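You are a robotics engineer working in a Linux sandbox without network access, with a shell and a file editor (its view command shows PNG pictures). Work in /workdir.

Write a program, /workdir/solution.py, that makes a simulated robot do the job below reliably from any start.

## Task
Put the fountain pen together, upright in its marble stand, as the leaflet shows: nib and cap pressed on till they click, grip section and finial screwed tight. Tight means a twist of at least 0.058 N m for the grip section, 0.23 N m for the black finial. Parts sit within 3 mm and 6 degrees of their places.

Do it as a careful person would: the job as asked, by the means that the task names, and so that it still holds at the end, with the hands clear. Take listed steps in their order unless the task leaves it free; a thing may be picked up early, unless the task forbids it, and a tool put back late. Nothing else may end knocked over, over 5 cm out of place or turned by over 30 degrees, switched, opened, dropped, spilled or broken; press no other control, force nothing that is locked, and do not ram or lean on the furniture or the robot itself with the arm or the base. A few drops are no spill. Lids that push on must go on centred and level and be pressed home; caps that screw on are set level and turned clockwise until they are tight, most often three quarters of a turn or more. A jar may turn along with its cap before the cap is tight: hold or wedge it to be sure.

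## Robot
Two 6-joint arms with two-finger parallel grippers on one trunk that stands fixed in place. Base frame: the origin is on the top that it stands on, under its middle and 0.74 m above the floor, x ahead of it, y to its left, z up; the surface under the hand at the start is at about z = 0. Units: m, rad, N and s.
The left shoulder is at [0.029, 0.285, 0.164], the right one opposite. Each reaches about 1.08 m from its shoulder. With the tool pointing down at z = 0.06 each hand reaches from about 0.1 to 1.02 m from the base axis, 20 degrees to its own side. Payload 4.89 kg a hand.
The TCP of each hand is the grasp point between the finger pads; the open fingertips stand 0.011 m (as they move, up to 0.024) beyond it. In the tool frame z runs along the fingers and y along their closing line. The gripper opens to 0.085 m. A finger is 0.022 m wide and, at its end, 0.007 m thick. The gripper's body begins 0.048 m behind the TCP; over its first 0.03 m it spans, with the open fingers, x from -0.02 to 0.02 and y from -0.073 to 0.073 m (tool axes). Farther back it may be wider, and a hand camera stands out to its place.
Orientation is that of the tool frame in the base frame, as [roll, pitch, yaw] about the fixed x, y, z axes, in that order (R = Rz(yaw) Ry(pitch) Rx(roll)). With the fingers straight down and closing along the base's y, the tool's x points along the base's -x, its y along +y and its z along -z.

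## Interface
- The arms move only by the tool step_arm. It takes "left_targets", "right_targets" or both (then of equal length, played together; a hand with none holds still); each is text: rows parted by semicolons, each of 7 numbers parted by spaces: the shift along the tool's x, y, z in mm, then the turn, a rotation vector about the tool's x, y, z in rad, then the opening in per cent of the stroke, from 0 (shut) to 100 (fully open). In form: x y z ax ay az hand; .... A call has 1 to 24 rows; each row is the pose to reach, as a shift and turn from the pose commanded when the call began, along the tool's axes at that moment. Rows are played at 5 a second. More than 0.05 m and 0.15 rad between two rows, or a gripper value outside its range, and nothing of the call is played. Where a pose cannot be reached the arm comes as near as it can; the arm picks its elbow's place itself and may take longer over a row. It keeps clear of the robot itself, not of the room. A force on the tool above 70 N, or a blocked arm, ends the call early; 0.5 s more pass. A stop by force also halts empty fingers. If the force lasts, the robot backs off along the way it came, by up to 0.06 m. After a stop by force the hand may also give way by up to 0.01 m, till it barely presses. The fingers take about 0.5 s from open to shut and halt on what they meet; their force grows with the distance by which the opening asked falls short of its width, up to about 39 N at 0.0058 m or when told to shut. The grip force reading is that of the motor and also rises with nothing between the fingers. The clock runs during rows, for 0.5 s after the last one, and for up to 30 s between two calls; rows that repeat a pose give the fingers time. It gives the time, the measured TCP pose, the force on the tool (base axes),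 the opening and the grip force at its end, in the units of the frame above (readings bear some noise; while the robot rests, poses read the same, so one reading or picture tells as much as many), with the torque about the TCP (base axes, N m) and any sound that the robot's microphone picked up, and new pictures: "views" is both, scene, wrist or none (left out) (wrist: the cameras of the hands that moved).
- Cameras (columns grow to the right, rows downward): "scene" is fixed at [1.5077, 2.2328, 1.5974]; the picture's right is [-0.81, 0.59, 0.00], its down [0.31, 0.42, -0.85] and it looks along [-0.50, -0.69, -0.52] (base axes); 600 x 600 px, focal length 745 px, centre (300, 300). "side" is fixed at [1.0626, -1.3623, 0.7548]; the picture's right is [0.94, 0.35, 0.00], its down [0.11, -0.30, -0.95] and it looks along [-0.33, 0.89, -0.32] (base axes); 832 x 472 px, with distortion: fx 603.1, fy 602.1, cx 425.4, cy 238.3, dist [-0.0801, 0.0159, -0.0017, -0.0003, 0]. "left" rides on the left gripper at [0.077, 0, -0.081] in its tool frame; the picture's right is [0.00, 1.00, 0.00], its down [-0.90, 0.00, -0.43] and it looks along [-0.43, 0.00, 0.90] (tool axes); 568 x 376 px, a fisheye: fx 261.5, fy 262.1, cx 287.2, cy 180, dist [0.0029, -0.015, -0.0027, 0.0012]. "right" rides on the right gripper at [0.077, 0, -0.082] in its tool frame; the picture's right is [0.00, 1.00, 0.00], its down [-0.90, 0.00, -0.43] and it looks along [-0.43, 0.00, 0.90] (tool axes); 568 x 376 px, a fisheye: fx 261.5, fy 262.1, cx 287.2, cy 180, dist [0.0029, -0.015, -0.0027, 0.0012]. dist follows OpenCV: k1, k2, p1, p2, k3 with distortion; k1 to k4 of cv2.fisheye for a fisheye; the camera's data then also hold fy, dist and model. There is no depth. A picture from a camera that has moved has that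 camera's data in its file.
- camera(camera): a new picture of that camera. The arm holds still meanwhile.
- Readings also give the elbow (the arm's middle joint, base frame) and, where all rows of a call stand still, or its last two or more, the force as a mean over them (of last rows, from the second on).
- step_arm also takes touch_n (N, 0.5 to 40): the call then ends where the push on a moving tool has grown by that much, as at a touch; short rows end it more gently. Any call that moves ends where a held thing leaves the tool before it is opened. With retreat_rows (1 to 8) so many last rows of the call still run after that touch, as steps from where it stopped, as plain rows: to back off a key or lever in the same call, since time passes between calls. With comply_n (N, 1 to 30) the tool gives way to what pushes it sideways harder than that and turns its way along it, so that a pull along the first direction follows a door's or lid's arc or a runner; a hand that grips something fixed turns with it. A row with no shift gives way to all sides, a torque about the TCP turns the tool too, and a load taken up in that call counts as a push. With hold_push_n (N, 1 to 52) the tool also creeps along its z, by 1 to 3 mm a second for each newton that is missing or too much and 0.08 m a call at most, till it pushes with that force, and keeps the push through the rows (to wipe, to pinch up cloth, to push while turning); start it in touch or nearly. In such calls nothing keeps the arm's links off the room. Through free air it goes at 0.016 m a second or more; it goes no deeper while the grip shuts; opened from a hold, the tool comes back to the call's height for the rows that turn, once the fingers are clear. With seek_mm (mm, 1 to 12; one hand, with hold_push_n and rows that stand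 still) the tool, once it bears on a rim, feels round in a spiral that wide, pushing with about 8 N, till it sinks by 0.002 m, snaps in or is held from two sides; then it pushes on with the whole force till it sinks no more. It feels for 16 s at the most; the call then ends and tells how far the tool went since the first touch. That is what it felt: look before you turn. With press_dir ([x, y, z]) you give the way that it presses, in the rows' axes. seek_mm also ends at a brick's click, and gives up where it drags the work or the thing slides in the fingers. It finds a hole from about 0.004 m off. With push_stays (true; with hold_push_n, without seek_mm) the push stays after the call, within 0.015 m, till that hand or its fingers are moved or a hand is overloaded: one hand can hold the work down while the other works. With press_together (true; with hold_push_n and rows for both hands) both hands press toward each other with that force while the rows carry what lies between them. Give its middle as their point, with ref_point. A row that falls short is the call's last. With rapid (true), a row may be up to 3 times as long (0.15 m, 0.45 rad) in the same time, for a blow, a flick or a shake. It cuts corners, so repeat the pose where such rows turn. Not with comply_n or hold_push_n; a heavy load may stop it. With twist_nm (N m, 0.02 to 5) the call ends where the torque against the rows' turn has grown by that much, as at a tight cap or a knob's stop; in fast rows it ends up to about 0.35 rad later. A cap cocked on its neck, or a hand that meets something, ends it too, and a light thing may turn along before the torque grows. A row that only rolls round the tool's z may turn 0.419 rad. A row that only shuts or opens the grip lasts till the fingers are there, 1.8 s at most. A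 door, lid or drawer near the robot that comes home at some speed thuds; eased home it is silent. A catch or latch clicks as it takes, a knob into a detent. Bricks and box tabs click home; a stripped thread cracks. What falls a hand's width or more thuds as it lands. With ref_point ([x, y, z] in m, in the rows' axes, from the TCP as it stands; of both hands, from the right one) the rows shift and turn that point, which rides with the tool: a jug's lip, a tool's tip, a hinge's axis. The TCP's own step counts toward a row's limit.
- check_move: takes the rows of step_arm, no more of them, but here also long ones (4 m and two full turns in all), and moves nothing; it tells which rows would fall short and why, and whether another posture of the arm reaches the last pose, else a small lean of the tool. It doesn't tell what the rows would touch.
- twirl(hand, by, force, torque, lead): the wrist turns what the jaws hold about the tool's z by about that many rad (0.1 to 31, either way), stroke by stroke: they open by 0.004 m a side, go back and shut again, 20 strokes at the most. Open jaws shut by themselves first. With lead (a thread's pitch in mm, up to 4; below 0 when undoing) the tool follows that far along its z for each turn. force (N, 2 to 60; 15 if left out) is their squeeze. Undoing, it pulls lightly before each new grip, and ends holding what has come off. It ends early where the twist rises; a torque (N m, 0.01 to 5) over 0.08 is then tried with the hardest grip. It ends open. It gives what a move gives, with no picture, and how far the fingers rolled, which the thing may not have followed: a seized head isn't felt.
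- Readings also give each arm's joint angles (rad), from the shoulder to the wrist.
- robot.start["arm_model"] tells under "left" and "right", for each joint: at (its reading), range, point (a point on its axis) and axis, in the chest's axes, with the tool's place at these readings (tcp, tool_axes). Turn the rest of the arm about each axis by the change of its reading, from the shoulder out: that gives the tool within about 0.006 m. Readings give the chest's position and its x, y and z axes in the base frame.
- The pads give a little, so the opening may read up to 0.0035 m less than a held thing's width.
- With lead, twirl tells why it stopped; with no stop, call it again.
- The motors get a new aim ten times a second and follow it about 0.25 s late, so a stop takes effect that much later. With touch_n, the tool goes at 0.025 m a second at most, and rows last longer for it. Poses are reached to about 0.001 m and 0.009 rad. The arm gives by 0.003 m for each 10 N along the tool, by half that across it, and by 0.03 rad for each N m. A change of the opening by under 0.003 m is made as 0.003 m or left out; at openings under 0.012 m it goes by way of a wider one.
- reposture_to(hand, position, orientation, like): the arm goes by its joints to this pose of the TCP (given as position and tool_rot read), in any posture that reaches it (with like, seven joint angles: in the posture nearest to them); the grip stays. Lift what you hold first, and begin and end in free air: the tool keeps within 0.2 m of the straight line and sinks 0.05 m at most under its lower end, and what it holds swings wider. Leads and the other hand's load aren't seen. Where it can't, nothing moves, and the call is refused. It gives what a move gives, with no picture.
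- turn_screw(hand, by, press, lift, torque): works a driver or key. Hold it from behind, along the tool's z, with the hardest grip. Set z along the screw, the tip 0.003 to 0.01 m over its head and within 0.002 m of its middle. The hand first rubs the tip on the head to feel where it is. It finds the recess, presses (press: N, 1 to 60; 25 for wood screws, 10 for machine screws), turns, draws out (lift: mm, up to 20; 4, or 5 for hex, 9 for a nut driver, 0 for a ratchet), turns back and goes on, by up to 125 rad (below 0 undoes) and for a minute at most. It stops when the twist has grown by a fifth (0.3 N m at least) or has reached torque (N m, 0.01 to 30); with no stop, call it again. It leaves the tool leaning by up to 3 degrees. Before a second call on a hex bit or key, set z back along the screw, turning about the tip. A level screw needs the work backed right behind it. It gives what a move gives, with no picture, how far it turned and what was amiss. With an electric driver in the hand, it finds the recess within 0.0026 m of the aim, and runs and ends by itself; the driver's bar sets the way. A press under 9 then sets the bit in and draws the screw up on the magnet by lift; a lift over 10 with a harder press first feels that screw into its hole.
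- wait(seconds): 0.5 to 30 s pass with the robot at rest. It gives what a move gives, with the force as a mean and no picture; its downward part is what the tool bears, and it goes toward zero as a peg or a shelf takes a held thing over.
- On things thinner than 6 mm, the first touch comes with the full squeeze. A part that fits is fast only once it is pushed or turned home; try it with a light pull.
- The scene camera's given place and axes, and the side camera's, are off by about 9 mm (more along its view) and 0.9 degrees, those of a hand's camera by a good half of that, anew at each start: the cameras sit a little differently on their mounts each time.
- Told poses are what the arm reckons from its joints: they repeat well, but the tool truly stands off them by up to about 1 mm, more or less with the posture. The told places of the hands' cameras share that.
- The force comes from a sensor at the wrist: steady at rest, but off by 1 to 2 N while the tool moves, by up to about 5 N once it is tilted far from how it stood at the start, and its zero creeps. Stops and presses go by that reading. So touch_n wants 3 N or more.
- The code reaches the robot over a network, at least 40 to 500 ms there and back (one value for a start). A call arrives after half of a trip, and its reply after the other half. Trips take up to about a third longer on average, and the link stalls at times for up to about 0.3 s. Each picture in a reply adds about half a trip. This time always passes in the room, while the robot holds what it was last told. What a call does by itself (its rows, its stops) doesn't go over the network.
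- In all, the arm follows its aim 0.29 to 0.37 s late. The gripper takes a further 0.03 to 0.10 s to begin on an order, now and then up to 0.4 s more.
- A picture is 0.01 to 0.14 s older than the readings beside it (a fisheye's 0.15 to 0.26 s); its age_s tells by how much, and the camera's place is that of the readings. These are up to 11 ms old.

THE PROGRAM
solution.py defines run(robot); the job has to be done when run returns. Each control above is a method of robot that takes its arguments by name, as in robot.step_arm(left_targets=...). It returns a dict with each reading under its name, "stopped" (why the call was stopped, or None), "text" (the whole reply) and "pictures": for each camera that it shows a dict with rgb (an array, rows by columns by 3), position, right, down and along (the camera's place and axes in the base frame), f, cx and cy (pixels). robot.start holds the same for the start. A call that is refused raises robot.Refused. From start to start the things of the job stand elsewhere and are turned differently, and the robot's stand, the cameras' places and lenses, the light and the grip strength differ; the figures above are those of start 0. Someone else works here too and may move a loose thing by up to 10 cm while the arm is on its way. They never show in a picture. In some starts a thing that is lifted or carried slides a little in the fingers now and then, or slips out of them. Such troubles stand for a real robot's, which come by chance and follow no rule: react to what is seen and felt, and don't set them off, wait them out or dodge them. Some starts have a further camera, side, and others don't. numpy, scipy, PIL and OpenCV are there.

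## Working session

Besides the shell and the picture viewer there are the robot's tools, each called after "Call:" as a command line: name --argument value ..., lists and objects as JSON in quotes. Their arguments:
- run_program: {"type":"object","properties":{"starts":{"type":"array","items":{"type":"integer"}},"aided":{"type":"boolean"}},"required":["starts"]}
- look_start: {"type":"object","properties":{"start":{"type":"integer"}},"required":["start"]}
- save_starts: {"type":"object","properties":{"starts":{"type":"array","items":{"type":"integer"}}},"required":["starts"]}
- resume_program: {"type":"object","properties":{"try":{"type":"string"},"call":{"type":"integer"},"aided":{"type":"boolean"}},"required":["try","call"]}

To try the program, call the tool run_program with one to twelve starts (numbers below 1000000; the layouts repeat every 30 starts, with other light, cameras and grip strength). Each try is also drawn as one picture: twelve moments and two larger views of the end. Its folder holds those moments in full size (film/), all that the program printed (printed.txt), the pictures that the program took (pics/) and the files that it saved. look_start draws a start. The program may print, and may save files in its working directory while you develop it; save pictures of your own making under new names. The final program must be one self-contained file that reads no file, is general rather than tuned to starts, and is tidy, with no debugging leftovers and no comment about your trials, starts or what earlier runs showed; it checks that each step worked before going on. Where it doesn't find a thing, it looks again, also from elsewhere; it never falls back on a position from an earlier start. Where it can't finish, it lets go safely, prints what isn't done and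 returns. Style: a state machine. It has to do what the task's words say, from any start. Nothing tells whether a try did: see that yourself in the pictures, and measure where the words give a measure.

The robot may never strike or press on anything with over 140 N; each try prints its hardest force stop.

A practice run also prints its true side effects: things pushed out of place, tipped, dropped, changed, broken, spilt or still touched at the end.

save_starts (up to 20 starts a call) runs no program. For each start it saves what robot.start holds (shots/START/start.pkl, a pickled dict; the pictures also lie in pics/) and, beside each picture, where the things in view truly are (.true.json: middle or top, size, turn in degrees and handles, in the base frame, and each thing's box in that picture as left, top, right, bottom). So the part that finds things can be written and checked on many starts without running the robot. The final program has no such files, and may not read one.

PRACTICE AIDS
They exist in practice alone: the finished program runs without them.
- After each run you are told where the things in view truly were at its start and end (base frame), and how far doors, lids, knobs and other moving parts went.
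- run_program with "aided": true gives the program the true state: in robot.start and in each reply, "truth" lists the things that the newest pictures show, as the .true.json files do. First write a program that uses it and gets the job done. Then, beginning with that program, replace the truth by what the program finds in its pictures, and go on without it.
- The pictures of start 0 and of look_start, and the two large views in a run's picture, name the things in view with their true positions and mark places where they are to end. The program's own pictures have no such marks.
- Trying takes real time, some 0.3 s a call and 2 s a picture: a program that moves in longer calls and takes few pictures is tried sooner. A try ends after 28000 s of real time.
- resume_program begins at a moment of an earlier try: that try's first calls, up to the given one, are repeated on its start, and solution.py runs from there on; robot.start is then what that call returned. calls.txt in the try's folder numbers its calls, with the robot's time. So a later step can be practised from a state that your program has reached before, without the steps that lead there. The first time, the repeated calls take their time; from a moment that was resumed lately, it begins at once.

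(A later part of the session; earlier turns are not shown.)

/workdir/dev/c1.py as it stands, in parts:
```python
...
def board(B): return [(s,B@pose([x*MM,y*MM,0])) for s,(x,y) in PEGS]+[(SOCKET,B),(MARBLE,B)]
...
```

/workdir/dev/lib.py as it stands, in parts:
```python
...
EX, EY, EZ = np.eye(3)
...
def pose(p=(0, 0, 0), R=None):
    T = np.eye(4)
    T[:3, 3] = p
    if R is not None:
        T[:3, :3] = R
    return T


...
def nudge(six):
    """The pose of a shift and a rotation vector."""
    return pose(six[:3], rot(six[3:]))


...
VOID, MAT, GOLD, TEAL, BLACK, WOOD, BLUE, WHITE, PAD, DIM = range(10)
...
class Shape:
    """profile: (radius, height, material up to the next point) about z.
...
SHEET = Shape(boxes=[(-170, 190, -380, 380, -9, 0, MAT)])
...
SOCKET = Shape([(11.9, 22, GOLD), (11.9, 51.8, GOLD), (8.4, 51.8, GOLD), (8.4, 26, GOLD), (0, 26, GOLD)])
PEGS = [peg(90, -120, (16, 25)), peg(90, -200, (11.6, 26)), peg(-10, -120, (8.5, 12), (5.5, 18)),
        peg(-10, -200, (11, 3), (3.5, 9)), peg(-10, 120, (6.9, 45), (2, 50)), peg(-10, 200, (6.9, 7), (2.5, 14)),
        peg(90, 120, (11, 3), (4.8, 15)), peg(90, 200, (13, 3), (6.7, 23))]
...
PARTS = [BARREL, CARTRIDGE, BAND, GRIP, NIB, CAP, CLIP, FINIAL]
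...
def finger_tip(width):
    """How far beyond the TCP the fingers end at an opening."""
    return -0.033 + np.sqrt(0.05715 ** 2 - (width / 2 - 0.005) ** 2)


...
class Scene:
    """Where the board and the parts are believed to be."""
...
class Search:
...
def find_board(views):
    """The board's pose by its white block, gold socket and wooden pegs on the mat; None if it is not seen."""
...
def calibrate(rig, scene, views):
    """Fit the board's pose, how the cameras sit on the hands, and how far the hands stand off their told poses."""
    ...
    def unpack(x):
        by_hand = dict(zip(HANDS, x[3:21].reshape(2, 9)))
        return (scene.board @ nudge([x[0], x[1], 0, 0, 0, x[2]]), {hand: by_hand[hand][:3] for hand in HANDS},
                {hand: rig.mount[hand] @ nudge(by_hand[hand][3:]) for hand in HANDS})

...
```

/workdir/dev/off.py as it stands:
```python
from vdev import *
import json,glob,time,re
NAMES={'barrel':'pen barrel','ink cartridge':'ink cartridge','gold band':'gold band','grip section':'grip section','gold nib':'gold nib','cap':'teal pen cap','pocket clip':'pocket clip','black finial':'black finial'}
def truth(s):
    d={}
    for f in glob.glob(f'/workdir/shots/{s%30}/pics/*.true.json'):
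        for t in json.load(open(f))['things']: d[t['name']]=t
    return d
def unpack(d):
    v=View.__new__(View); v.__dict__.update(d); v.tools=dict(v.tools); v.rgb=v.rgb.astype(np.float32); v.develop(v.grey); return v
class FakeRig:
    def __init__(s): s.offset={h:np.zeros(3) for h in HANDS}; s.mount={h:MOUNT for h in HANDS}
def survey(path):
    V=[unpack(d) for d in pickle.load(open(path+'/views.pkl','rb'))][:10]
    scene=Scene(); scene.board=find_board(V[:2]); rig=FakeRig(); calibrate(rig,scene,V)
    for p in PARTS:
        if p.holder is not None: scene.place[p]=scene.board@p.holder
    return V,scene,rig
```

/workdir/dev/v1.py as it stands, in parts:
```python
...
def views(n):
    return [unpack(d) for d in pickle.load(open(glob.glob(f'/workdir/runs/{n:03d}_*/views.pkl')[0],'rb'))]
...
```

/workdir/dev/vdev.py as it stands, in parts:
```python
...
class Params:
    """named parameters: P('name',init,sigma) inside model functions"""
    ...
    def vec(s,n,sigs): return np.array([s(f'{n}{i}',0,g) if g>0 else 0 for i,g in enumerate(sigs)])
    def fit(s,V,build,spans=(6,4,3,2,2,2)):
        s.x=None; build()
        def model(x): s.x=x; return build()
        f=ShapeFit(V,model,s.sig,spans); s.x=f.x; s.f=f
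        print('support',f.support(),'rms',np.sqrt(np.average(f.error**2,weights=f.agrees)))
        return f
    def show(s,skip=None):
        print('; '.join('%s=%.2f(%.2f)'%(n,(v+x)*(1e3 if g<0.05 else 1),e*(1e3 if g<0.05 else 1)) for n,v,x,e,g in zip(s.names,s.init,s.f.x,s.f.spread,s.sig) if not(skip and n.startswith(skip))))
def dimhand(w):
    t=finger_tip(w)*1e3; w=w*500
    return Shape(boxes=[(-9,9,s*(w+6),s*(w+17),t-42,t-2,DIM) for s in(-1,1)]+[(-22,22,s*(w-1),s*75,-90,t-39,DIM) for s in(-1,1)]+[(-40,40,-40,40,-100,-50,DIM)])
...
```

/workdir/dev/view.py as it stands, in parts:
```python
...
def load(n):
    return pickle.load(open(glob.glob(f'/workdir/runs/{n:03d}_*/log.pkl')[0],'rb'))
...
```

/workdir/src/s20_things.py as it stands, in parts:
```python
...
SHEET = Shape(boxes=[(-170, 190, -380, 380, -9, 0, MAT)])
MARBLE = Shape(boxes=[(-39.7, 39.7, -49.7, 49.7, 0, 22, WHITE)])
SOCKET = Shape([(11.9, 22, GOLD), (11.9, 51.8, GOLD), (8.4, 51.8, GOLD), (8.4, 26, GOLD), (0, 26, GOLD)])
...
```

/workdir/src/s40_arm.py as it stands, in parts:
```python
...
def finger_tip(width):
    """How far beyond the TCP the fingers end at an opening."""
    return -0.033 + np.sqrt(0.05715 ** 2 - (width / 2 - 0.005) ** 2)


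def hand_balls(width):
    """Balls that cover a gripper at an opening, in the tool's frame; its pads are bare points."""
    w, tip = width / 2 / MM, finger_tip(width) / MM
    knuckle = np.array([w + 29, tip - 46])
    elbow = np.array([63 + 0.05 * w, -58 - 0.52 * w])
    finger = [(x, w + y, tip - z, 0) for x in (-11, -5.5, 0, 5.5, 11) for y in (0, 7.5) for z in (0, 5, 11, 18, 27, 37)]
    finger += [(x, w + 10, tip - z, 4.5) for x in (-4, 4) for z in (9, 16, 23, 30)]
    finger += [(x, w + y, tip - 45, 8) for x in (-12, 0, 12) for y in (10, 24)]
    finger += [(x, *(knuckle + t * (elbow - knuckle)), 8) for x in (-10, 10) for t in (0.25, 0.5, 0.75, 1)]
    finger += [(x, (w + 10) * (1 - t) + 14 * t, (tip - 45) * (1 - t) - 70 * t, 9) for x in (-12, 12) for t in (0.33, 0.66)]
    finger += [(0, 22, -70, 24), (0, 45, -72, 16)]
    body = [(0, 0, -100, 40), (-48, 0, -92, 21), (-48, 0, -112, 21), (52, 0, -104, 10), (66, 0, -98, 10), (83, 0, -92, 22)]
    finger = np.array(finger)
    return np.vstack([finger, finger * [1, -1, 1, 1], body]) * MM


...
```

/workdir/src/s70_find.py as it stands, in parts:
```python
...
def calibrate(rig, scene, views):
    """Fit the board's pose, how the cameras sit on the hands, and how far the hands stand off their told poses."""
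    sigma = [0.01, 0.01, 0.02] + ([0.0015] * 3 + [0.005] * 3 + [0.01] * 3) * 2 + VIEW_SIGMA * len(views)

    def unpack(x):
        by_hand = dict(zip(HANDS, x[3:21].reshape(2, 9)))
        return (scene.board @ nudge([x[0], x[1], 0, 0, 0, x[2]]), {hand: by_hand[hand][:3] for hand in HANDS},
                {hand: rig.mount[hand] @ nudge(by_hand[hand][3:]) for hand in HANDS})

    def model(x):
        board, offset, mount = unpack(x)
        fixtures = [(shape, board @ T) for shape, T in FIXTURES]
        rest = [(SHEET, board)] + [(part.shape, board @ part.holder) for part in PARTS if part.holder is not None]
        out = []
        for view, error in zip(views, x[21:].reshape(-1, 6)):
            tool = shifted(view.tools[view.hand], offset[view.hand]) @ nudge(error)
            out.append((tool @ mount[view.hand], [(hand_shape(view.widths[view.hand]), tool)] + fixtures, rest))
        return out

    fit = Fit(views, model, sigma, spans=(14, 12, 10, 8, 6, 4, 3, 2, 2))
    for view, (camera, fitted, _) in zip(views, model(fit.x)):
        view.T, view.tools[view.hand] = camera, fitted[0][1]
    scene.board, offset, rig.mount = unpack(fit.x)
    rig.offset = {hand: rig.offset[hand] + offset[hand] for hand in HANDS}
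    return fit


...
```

Call:
resume_program --try "016_start0" --call 261 --aided true

```text
start 0: the program ran to its end; ended at 510 s after 47 calls; force stops 0; side effects: fp barrel is still touched; fp section is still touched; picture: runs/017_start0/film.png
truly, at the start (base frame, m): pen barrel middle [0.595, -0.12, 0.053], turned 90.0 degrees; ink cartridge middle [0.595, -0.2, 0.05], turned 90.0 degrees; gold band middle [0.495, -0.12, 0.024], turned 90.0 degrees; pocket clip middle [0.532, -0.096, 0.018], turned 49.0 degrees; grip section middle [0.581, 0.011, 0.016], turned 90.0 degrees; gold nib middle [0.428, 0.156, 0.014], turned 37.0 degrees; teal pen cap middle [0.525, 0.235, 0.019], turned 142.0 degrees; black finial middle [0.622, 0.122, 0.018], turned -46.0 degrees; marble pen stand middle [0.505, 0.0, 0.035], turned 90.0 degrees; fountain pen board middle [0.515, 0.0, 0.03], turned 90.0 degrees; fountain pen leaflet middle [0.239, 0.0, 0.133], turned 90.0 degrees
truly, at the end (base frame, m): pen barrel middle [0.505, -0.001, 0.075], turned 89.0 degrees; gold band middle [0.504, -0.001, 0.104], turned 87.0 degrees; pocket clip middle [0.532, -0.096, 0.018], turned 49.0 degrees; grip section middle [0.505, -0.001, 0.121], turned 47.0 degrees; gold nib middle [0.428, 0.156, 0.014], turned 37.0 degrees; teal pen cap middle [0.525, 0.235, 0.019], turned 142.0 degrees; black finial middle [0.622, 0.122, 0.018], turned -46.0 degrees; marble pen stand middle [0.505, -0.001, 0.035], turned 90.0 degrees; fountain pen board middle [0.515, 0.0, 0.03], turned 90.0 degrees; fountain pen leaflet middle [0.239, 0.0, 0.133], turned 90.0 degrees; stamp carousel board middle [0.5, 0.0, -0.239], turned 90.0 degrees
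        barrel [0.505, -0.001] y91.0 t1 z0.035 | section [0.504, -0.001] y77.0 t1 z0.107
        barrel [0.505, -0.001] y91.0 t1 z0.035 | section [0.505, -0.001] y77.0 t1 z0.107
0.06 turned 0.7 Tz -0.06 -0.06 stopped in row 2 (ri         barrel [0.505, -0.001] y91.0 t0 z0.035 | section [0.505, -0.001] y76.0 t0 z0.107
   regripped 0.01        barrel [0.505, -0.001] y91.0 t0 z0.035 | section [0.505, -0.001] y76.0 t0 z0.107
0.12 turned 1.4 Tz -0.11 0.01 stopped in row 3 (ri         barrel [0.505, -0.001] y91.0 t0 z0.035 | section [0.505, -0.001] y75.0 t0 z0.107
   regripped 0.04        barrel [0.505, -0.001] y91.0 t0 z0.035 | section [0.505, -0.001] y75.0 t0 z0.107
0.2 turned 17.9 Tz -0.14 0.03 stopped in row 10 (r         barrel [0.505, -0.001] y90.0 t0 z0.035 | section [0.505, -0.001] y61.0 t0 z0.107
   regripped 0.05        barrel [0.505, -0.001] y90.0 t0 z0.035 | section [0.505, -0.001] y61.0 t0 z0.107
0.3 turned 26.4 Tz -0.19 0.1 stopped in row 16 (r         barrel [0.505, -0.001] y90.0 t0 z0.035 | section [0.505, -0.001] y54.0 t0 z0.107
   regripped 0.04        barrel [0.505, 0.0] y90.0 t0 z0.035 | section [0.505, -0.001] y53.0 t0 z0.107
0.4 turned 39.3 Tz 0.22 -0.41          barrel [0.505, 0.0] y89.0 t0 z0.035 | section [0.505, 0.0] y49.0 t0 z0.107
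   regripped 0.04        barrel [0.505, -0.001] y89.0 t0 z0.035 | section [0.505, -0.001] y49.0 t0 z0.107
0.5 turned 39.6 Tz 0.28 -0.47          barrel [0.505, 0.0] y89.0 t0 z0.035 | section [0.505, 0.0] y48.0 t0 z0.107
   regripped -0.01        barrel [0.505, -0.001] y89.0 t0 z0.035 | section [0.505, -0.001] y48.0 t0 z0.107
0.7 turned 39.7 Tz 0.29 -0.45          barrel [0.505, 0.0] y89.0 t1 z0.035 | section [0.504, 0.0] y46.0 t1 z0.107
   regripped -0.01        barrel [0.505, -0.001] y89.0 t0 z0.035 | section [0.505, -0.001] y47.0 t0 z0.107
```

```bash
cd /workdir
cd dev && cat > c14.py <<'E'
from off import *
import lib
for path in sorted(glob.glob('/workdir/runs/00[89]_*'))[:5]:
    s=int(path.split('start')[-1]); V=[unpack(d) for d in pickle.load(open(path+'/views.pkl','rb'))][:10]
    told=[v.tools[v.hand].copy() for v in V]
    scene=Scene(); scene.board=find_board(V[:2]); rig=FakeRig(); calibrate(rig,scene,V); B0=scene.board; P=Params()
    def build():
        B=B0@nudge([*P.vec('_b',[.002,.002]),0,0,0,P('_by',0,.003)]); out=[]
        fix=[(Shape(boxes=[(-P('mx',39.7,.5),P('mx',39.7,.5),-P('my',49.7,.5),P('my',49.7,.5),0,P('mz',22,.5),WHITE)]),B),(SOCKET,B)]+[(sh,B@T) for sh,T in PEGS]
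        for k,v in enumerate(V):
            h=v.hand; t=pose(P.vec('_o'+h,[.001,.001])@np.eye(3)[:2]+EZ*P('oz'+h,0,.00002))@told[k]@nudge(P.vec(f'_v{k}_',[.0004]*3+[.001]*3))
            w=v.widths[h]*500+P('dw',0,.3); tip=finger_tip(v.widths[h])*1e3+P('dtip',0,1.)+P('dtipw',0,1.)*(v.widths[h]/0.085)**2; px=P('px',10.3,.5); pl=P('pl',37.5,1.)
            pads=Shape(boxes=[(-px,px,s*w,s*(w+1.3),tip-pl,tip,PAD) for s in(-1,1)]+[(-px-.01,px+.01,s*(w+1.3),s*(w+7.5),tip-pl,tip+.01,DIM) for s in(-1,1)])
            out.append((t@rig.mount[h]@nudge(P.vec('_m'+h,[.003]*3+[.005]*3)),fix+[(pads,t)],[(SHEET,B),(dimhand(v.widths[h]),t)]+[(p.shape,B@p.holder) for p in PARTS[:3]]))
        return out
    print(s,rig.offset['left'][2]*1e3,rig.offset['right'][2]*1e3); P.fit(V,build,(4,3,2,2,2)); P.show('_')
E
python3 c14.py
```

```text
0 -1.0788233944095835 -1.8498434138840332
support (np.float64(0.8264994448597613), np.float64(2650.5837196652546)) rms 0.28402494433068515
mx=39.51(0.09); my=49.42(0.11); mz=22.19(0.23); ozleft=0.00(0.02); dw=0.00(0.06); dtip=0.55(0.45); dtipw=1.01(0.38); px=10.32(0.21); pl=37.50(1.00); ozright=-0.00(0.02)
20 -0.9493093340238156 -0.9255679933757045
support (np.float64(0.826857428251871), np.float64(2631.0603366974537)) rms 0.28000401954628357
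mx=39.50(0.10); my=49.43(0.11); mz=22.23(0.23); ozleft=-0.00(0.02); dw=0.08(0.05); dtip=-0.35(0.42); dtipw=1.58(0.37); px=10.15(0.16); pl=37.50(1.00); ozright=0.00(0.02)
13 -1.2288036520554368 -1.643353787172866
support (np.float64(0.8137622218008375), np.float64(2444.541714289716)) rms 0.29473409803477
mx=39.50(0.10); my=49.45(0.12); mz=21.98(0.24); ozleft=0.00(0.02); dw=0.13(0.06); dtip=0.65(0.51); dtipw=1.26(0.44); px=10.57(0.25); pl=37.50(1.00); ozright=-0.00(0.02)
19 -0.9346075722637069 -2.090203420546505
support (np.float64(0.7985668578969722), np.float64(2723.9115522865723)) rms 0.2853323222432386
mx=39.45(0.10); my=49.41(0.12); mz=22.18(0.23); ozleft=0.00(0.02); dw=0.10(0.06); dtip=0.95(0.47); dtipw=0.91(0.39); px=10.90(0.24); pl=37.50(1.00); ozright=-0.00(0.02)
21 -0.78584067218689 -1.8176939608004008
support (np.float64(0.8161228183000715), np.float64(2694.837546026836)) rms 0.2950834900678858
mx=39.49(0.10); my=49.43(0.12); mz=22.22(0.23); ozleft=0.00(0.02); dw=0.13(0.05); dtip=-0.13(0.42); dtipw=1.72(0.37); px=10.15(0.17); pl=37.50(1.00); ozright=-0.00(0.02)
```

```bash
cd /workdir && python3 - <<'E'
def sub(f,a,b):
    s=open(f).read(); assert a in s,(f,a); open(f,'w').write(s.replace(a,b))
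sub('src/s40_arm.py',"return -0.033 + np.sqrt(0.05715 ** 2 - (width / 2 - 0.005) ** 2)","return -0.0327 + np.sqrt(0.05715 ** 2 - (width / 2 - 0.0064) ** 2)")
sub('src/s40_arm.py',"""    w, tip = width / 2 / MM, finger_tip(width) / MM
    finger = [(-10.3, 10.3,""","""    w, tip = width / 2 / MM + 0.08, finger_tip(width) / MM
    finger = [(-10.3, 10.3,""")
sub('src/s20_things.py',"(-39.7, 39.7, -49.7, 49.7, 0, 22, WHITE)","(-39.5, 39.5, -49.45, 49.45, 0, 22, WHITE)")
sub('src/s70_find.py',"([0.0015] * 3 + [0.005] * 3","([0.001, 0.001, 0.0004] + [0.005] * 3")
E
cd dev && cat > c15.py <<'E'
from off import *
for path in sorted(glob.glob('/workdir/runs/00[89]_*')):
    V,scene,rig=survey(path); print(path[-8:],scene.board[:2,3]*1e3,rig.offset['left']*1e3,rig.offset['right']*1e3)
E
python3 c15.py
```

```text
8_start0 [505.2782  -0.1734] [-0.089  -0.2927 -0.0197] [ 0.0361  0.3144 -0.4883]
_start20 [454.8594 -99.4277] [-0.4575  0.8868  0.057 ] [ 0.4489 -0.7924  0.1188]
_start13 [505.1394  99.4949] [-0.0613 -0.2127 -0.1373] [ 0.0899  0.1977 -0.2354]
_start19 [455.1275 -99.7075] [-0.0467  0.05    0.057 ] [-0.0247 -0.0729 -0.626 ]
_start21 [454.9037  -0.3866] [ 0.2924 -0.2615  0.1819] [-0.2614  0.2453 -0.3707]
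_start25 [455.2848  49.7664] [-0.0836 -0.234   0.0679] [ 0.0708  0.2164 -0.2874]
9_start4 [505.1284  49.6703] [ 0.1582 -0.5109  0.0465] [-0.1696  0.4942 -0.357 ]
9_start8 [505.5163  99.7203] [-0.0006 -0.2001  0.101 ] [-0.0146  0.223   0.0356]
```

```bash
cd /workdir && ls -la . src dev runs && wc -l src/* dev/*.py
```

```text
.:
total 80
drwxr-xr-x  9 agent agent  4096 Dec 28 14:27 .
drwxr-xr-x 22 root  root   4096 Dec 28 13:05 ..
drwxr-xr-x  3 agent agent  4096 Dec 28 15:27 dev
drwxr-xr-x  2 agent agent  4096 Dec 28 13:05 pics
drwxr-xr-x 23 agent agent  4096 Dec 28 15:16 runs
drwxr-xr-x 32 agent agent  4096 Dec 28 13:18 shots
-rw-r--r--  1 agent agent   798 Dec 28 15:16 solution.py
drwxr-xr-x  2 agent agent  4096 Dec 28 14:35 src
drwxr-xr-x  3 agent agent  4096 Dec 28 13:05 start0
drwxr-xr-x  2 agent agent  4096 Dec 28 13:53 tmp
-rw-r--r--  1 agent agent 33295 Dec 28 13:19 truth.txt

dev:
total 224
drwxr-xr-x 3 agent agent  4096 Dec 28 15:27 .
drwxr-xr-x 9 agent agent  4096 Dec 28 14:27 ..
drwxr-xr-x 2 agent agent  4096 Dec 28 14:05 __pycache__
-rw-r--r-- 1 agent agent  3133 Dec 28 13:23 base.py
-rw-r--r-- 1 agent agent   262 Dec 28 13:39 build.py
-rw-r--r-- 1 agent agent   986 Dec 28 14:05 c1.py
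-rw-r--r-- 1 agent agent   352 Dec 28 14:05 c10.py
-rw-r--r-- 1 agent agent  1516 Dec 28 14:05 c11.py
-rw-r--r-- 1 agent agent  1068 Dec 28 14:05 c12.py
-rw-r--r-- 1 agent agent   635 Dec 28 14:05 c13.py
-rw-r--r-- 1 agent agent  1417 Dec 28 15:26 c14.py
-rw-r--r-- 1 agent agent   191 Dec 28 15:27 c15.py
-rw-r--r-- 1 agent agent  2054 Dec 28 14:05 c2.py
-rw-r--r-- 1 agent agent  1049 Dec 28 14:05 c3.py
-rw-r--r-- 1 agent agent  1587 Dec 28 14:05 c4.py
-rw-r--r-- 1 agent agent   369 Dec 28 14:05 c5.py
-rw-r--r-- 1 agent agent  1365 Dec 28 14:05 c6.py
-rw-r--r-- 1 agent agent   654 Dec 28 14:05 c7.py
-rw-r--r-- 1 agent agent  1308 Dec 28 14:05 c8.py
-rw-r--r-- 1 agent agent  1485 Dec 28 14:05 c9.py
-rw-r--r-- 1 agent agent   353 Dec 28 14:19 drv.py
-rw-r--r-- 1 agent agent   821 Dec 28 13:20 e1.py
-rw-r--r-- 1 agent agent  9233 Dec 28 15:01 exp.py
-rw-r--r-- 1 agent agent  1354 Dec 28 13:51 f1.py
-rw-r--r-- 1 agent agent   981 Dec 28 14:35 g1.py
-rw-r--r-- 1 agent agent  1113 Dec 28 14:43 g2.py
-rw-r--r-- 1 agent agent  2517 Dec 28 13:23 kin.py
-rw-r--r-- 1 agent agent 65668 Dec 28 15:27 lib.py
-rw-r--r-- 1 agent agent   974 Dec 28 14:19 off.py
-rw-r--r-- 1 agent agent   616 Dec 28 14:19 t1.py
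-rw-r--r-- 1 agent agent   506 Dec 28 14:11 t2.py
-rw-r--r-- 1 agent agent   887 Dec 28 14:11 t3.py
-rw-r--r-- 1 agent agent   498 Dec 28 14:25 v1.py
-rw-r--r-- 1 agent agent   390 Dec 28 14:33 v2.py
-rw-r--r-- 1 agent agent  1959 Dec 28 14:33 v3.py
-rw-r--r-- 1 agent agent  5582 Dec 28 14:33 vdev.py
-rw-r--r-- 1 agent agent   953 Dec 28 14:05 view.py

runs:
total 92
drwxr-xr-x 23 agent agent 4096 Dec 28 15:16 .
drwxr-xr-x  9 agent agent 4096 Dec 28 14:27 ..
drwxr-xr-x  3 agent agent 4096 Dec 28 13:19 003_start4
drwxr-xr-x  4 agent agent 4096 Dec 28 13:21 004_start0
drwxr-xr-x  4 agent agent 4096 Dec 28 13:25 005_start0
drwxr-xr-x  4 agent agent 4096 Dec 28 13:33 006_start20
drwxr-xr-x  4 agent agent 4096 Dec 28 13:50 007_start0
drwxr-xr-x  4 agent agent 4096 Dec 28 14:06 008_start0
drwxr-xr-x  4 agent agent 4096 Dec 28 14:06 008_start20
drwxr-xr-x  4 agent agent 4096 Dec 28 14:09 009_start13
drwxr-xr-x  4 agent agent 4096 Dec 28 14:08 009_start19
drwxr-xr-x  4 agent agent 4096 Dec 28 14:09 009_start21
drwxr-xr-x  4 agent agent 4096 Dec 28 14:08 009_start25
drwxr-xr-x  4 agent agent 4096 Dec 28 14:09 009_start4
drwxr-xr-x  4 agent agent 4096 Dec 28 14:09 009_start8
drwxr-xr-x  4 agent agent 4096 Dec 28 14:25 010_start0
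drwxr-xr-x  4 agent agent 4096 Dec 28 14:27 011_start0
drwxr-xr-x  4 agent agent 4096 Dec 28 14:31 012_start0
drwxr-xr-x  4 agent agent 4096 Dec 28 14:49 013_start0
drwxr-xr-x  4 agent agent 4096 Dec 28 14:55 014_start0
drwxr-xr-x  4 agent agent 4096 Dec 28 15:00 015_start0
drwxr-xr-x  4 agent agent 4096 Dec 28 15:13 016_start0
drwxr-xr-x  4 agent agent 4096 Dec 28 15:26 017_start0

src:
total 84
drwxr-xr-x 2 agent agent  4096 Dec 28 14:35 .
drwxr-xr-x 9 agent agent  4096 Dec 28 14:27 ..
-rw-r--r-- 1 agent agent  2277 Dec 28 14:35 s00_head.py
-rw-r--r-- 1 agent agent  6987 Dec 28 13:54 s10_shape.py
-rw-r--r-- 1 agent agent  6695 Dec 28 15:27 s20_things.py
-rw-r--r-- 1 agent agent 11355 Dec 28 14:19 s30_view.py
-rw-r--r-- 1 agent agent  6903 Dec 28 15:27 s40_arm.py
-rw-r--r-- 1 agent agent  4093 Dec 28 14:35 s50_rig.py
-rw-r--r-- 1 agent agent  6603 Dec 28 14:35 s60_plan.py
-rw-r--r-- 1 agent agent 10604 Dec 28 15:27 s70_find.py
-rw-r--r-- 1 agent agent  2225 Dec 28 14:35 s75_pen.py
-rw-r--r-- 1 agent agent  7926 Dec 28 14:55 s80_grasp.py
    93 src/s00_head.py
   129 src/s10_shape.py
   120 src/s20_things.py
   216 src/s30_view.py
   129 src/s40_arm.py
    97 src/s50_rig.py
   142 src/s60_plan.py
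   205 src/s70_find.py
    37 src/s75_pen.py
   152 src/s80_grasp.py
    54 dev/base.py
     7 dev/build.py
    24 dev/c1.py
     6 dev/c10.py
    24 dev/c11.py
    24 dev/c12.py
    10 dev/c13.py
    16 dev/c14.py
     3 dev/c15.py
    36 dev/c2.py
    23 dev/c3.py
    29 dev/c4.py
     8 dev/c5.py
    23 dev/c6.py
    13 dev/c7.py
    26 dev/c8.py
    23 dev/c9.py
     7 dev/drv.py
    19 dev/e1.py
   138 dev/exp.py
    26 dev/f1.py
    18 dev/g1.py
    17 dev/g2.py
    50 dev/kin.py
  1320 dev/lib.py
    18 dev/off.py
     6 dev/t1.py
     9 dev/t2.py
    16 dev/t3.py
     9 dev/v1.py
     6 dev/v2.py
    22 dev/v3.py
    97 dev/vdev.py
    19 dev/view.py
  3466 total
```

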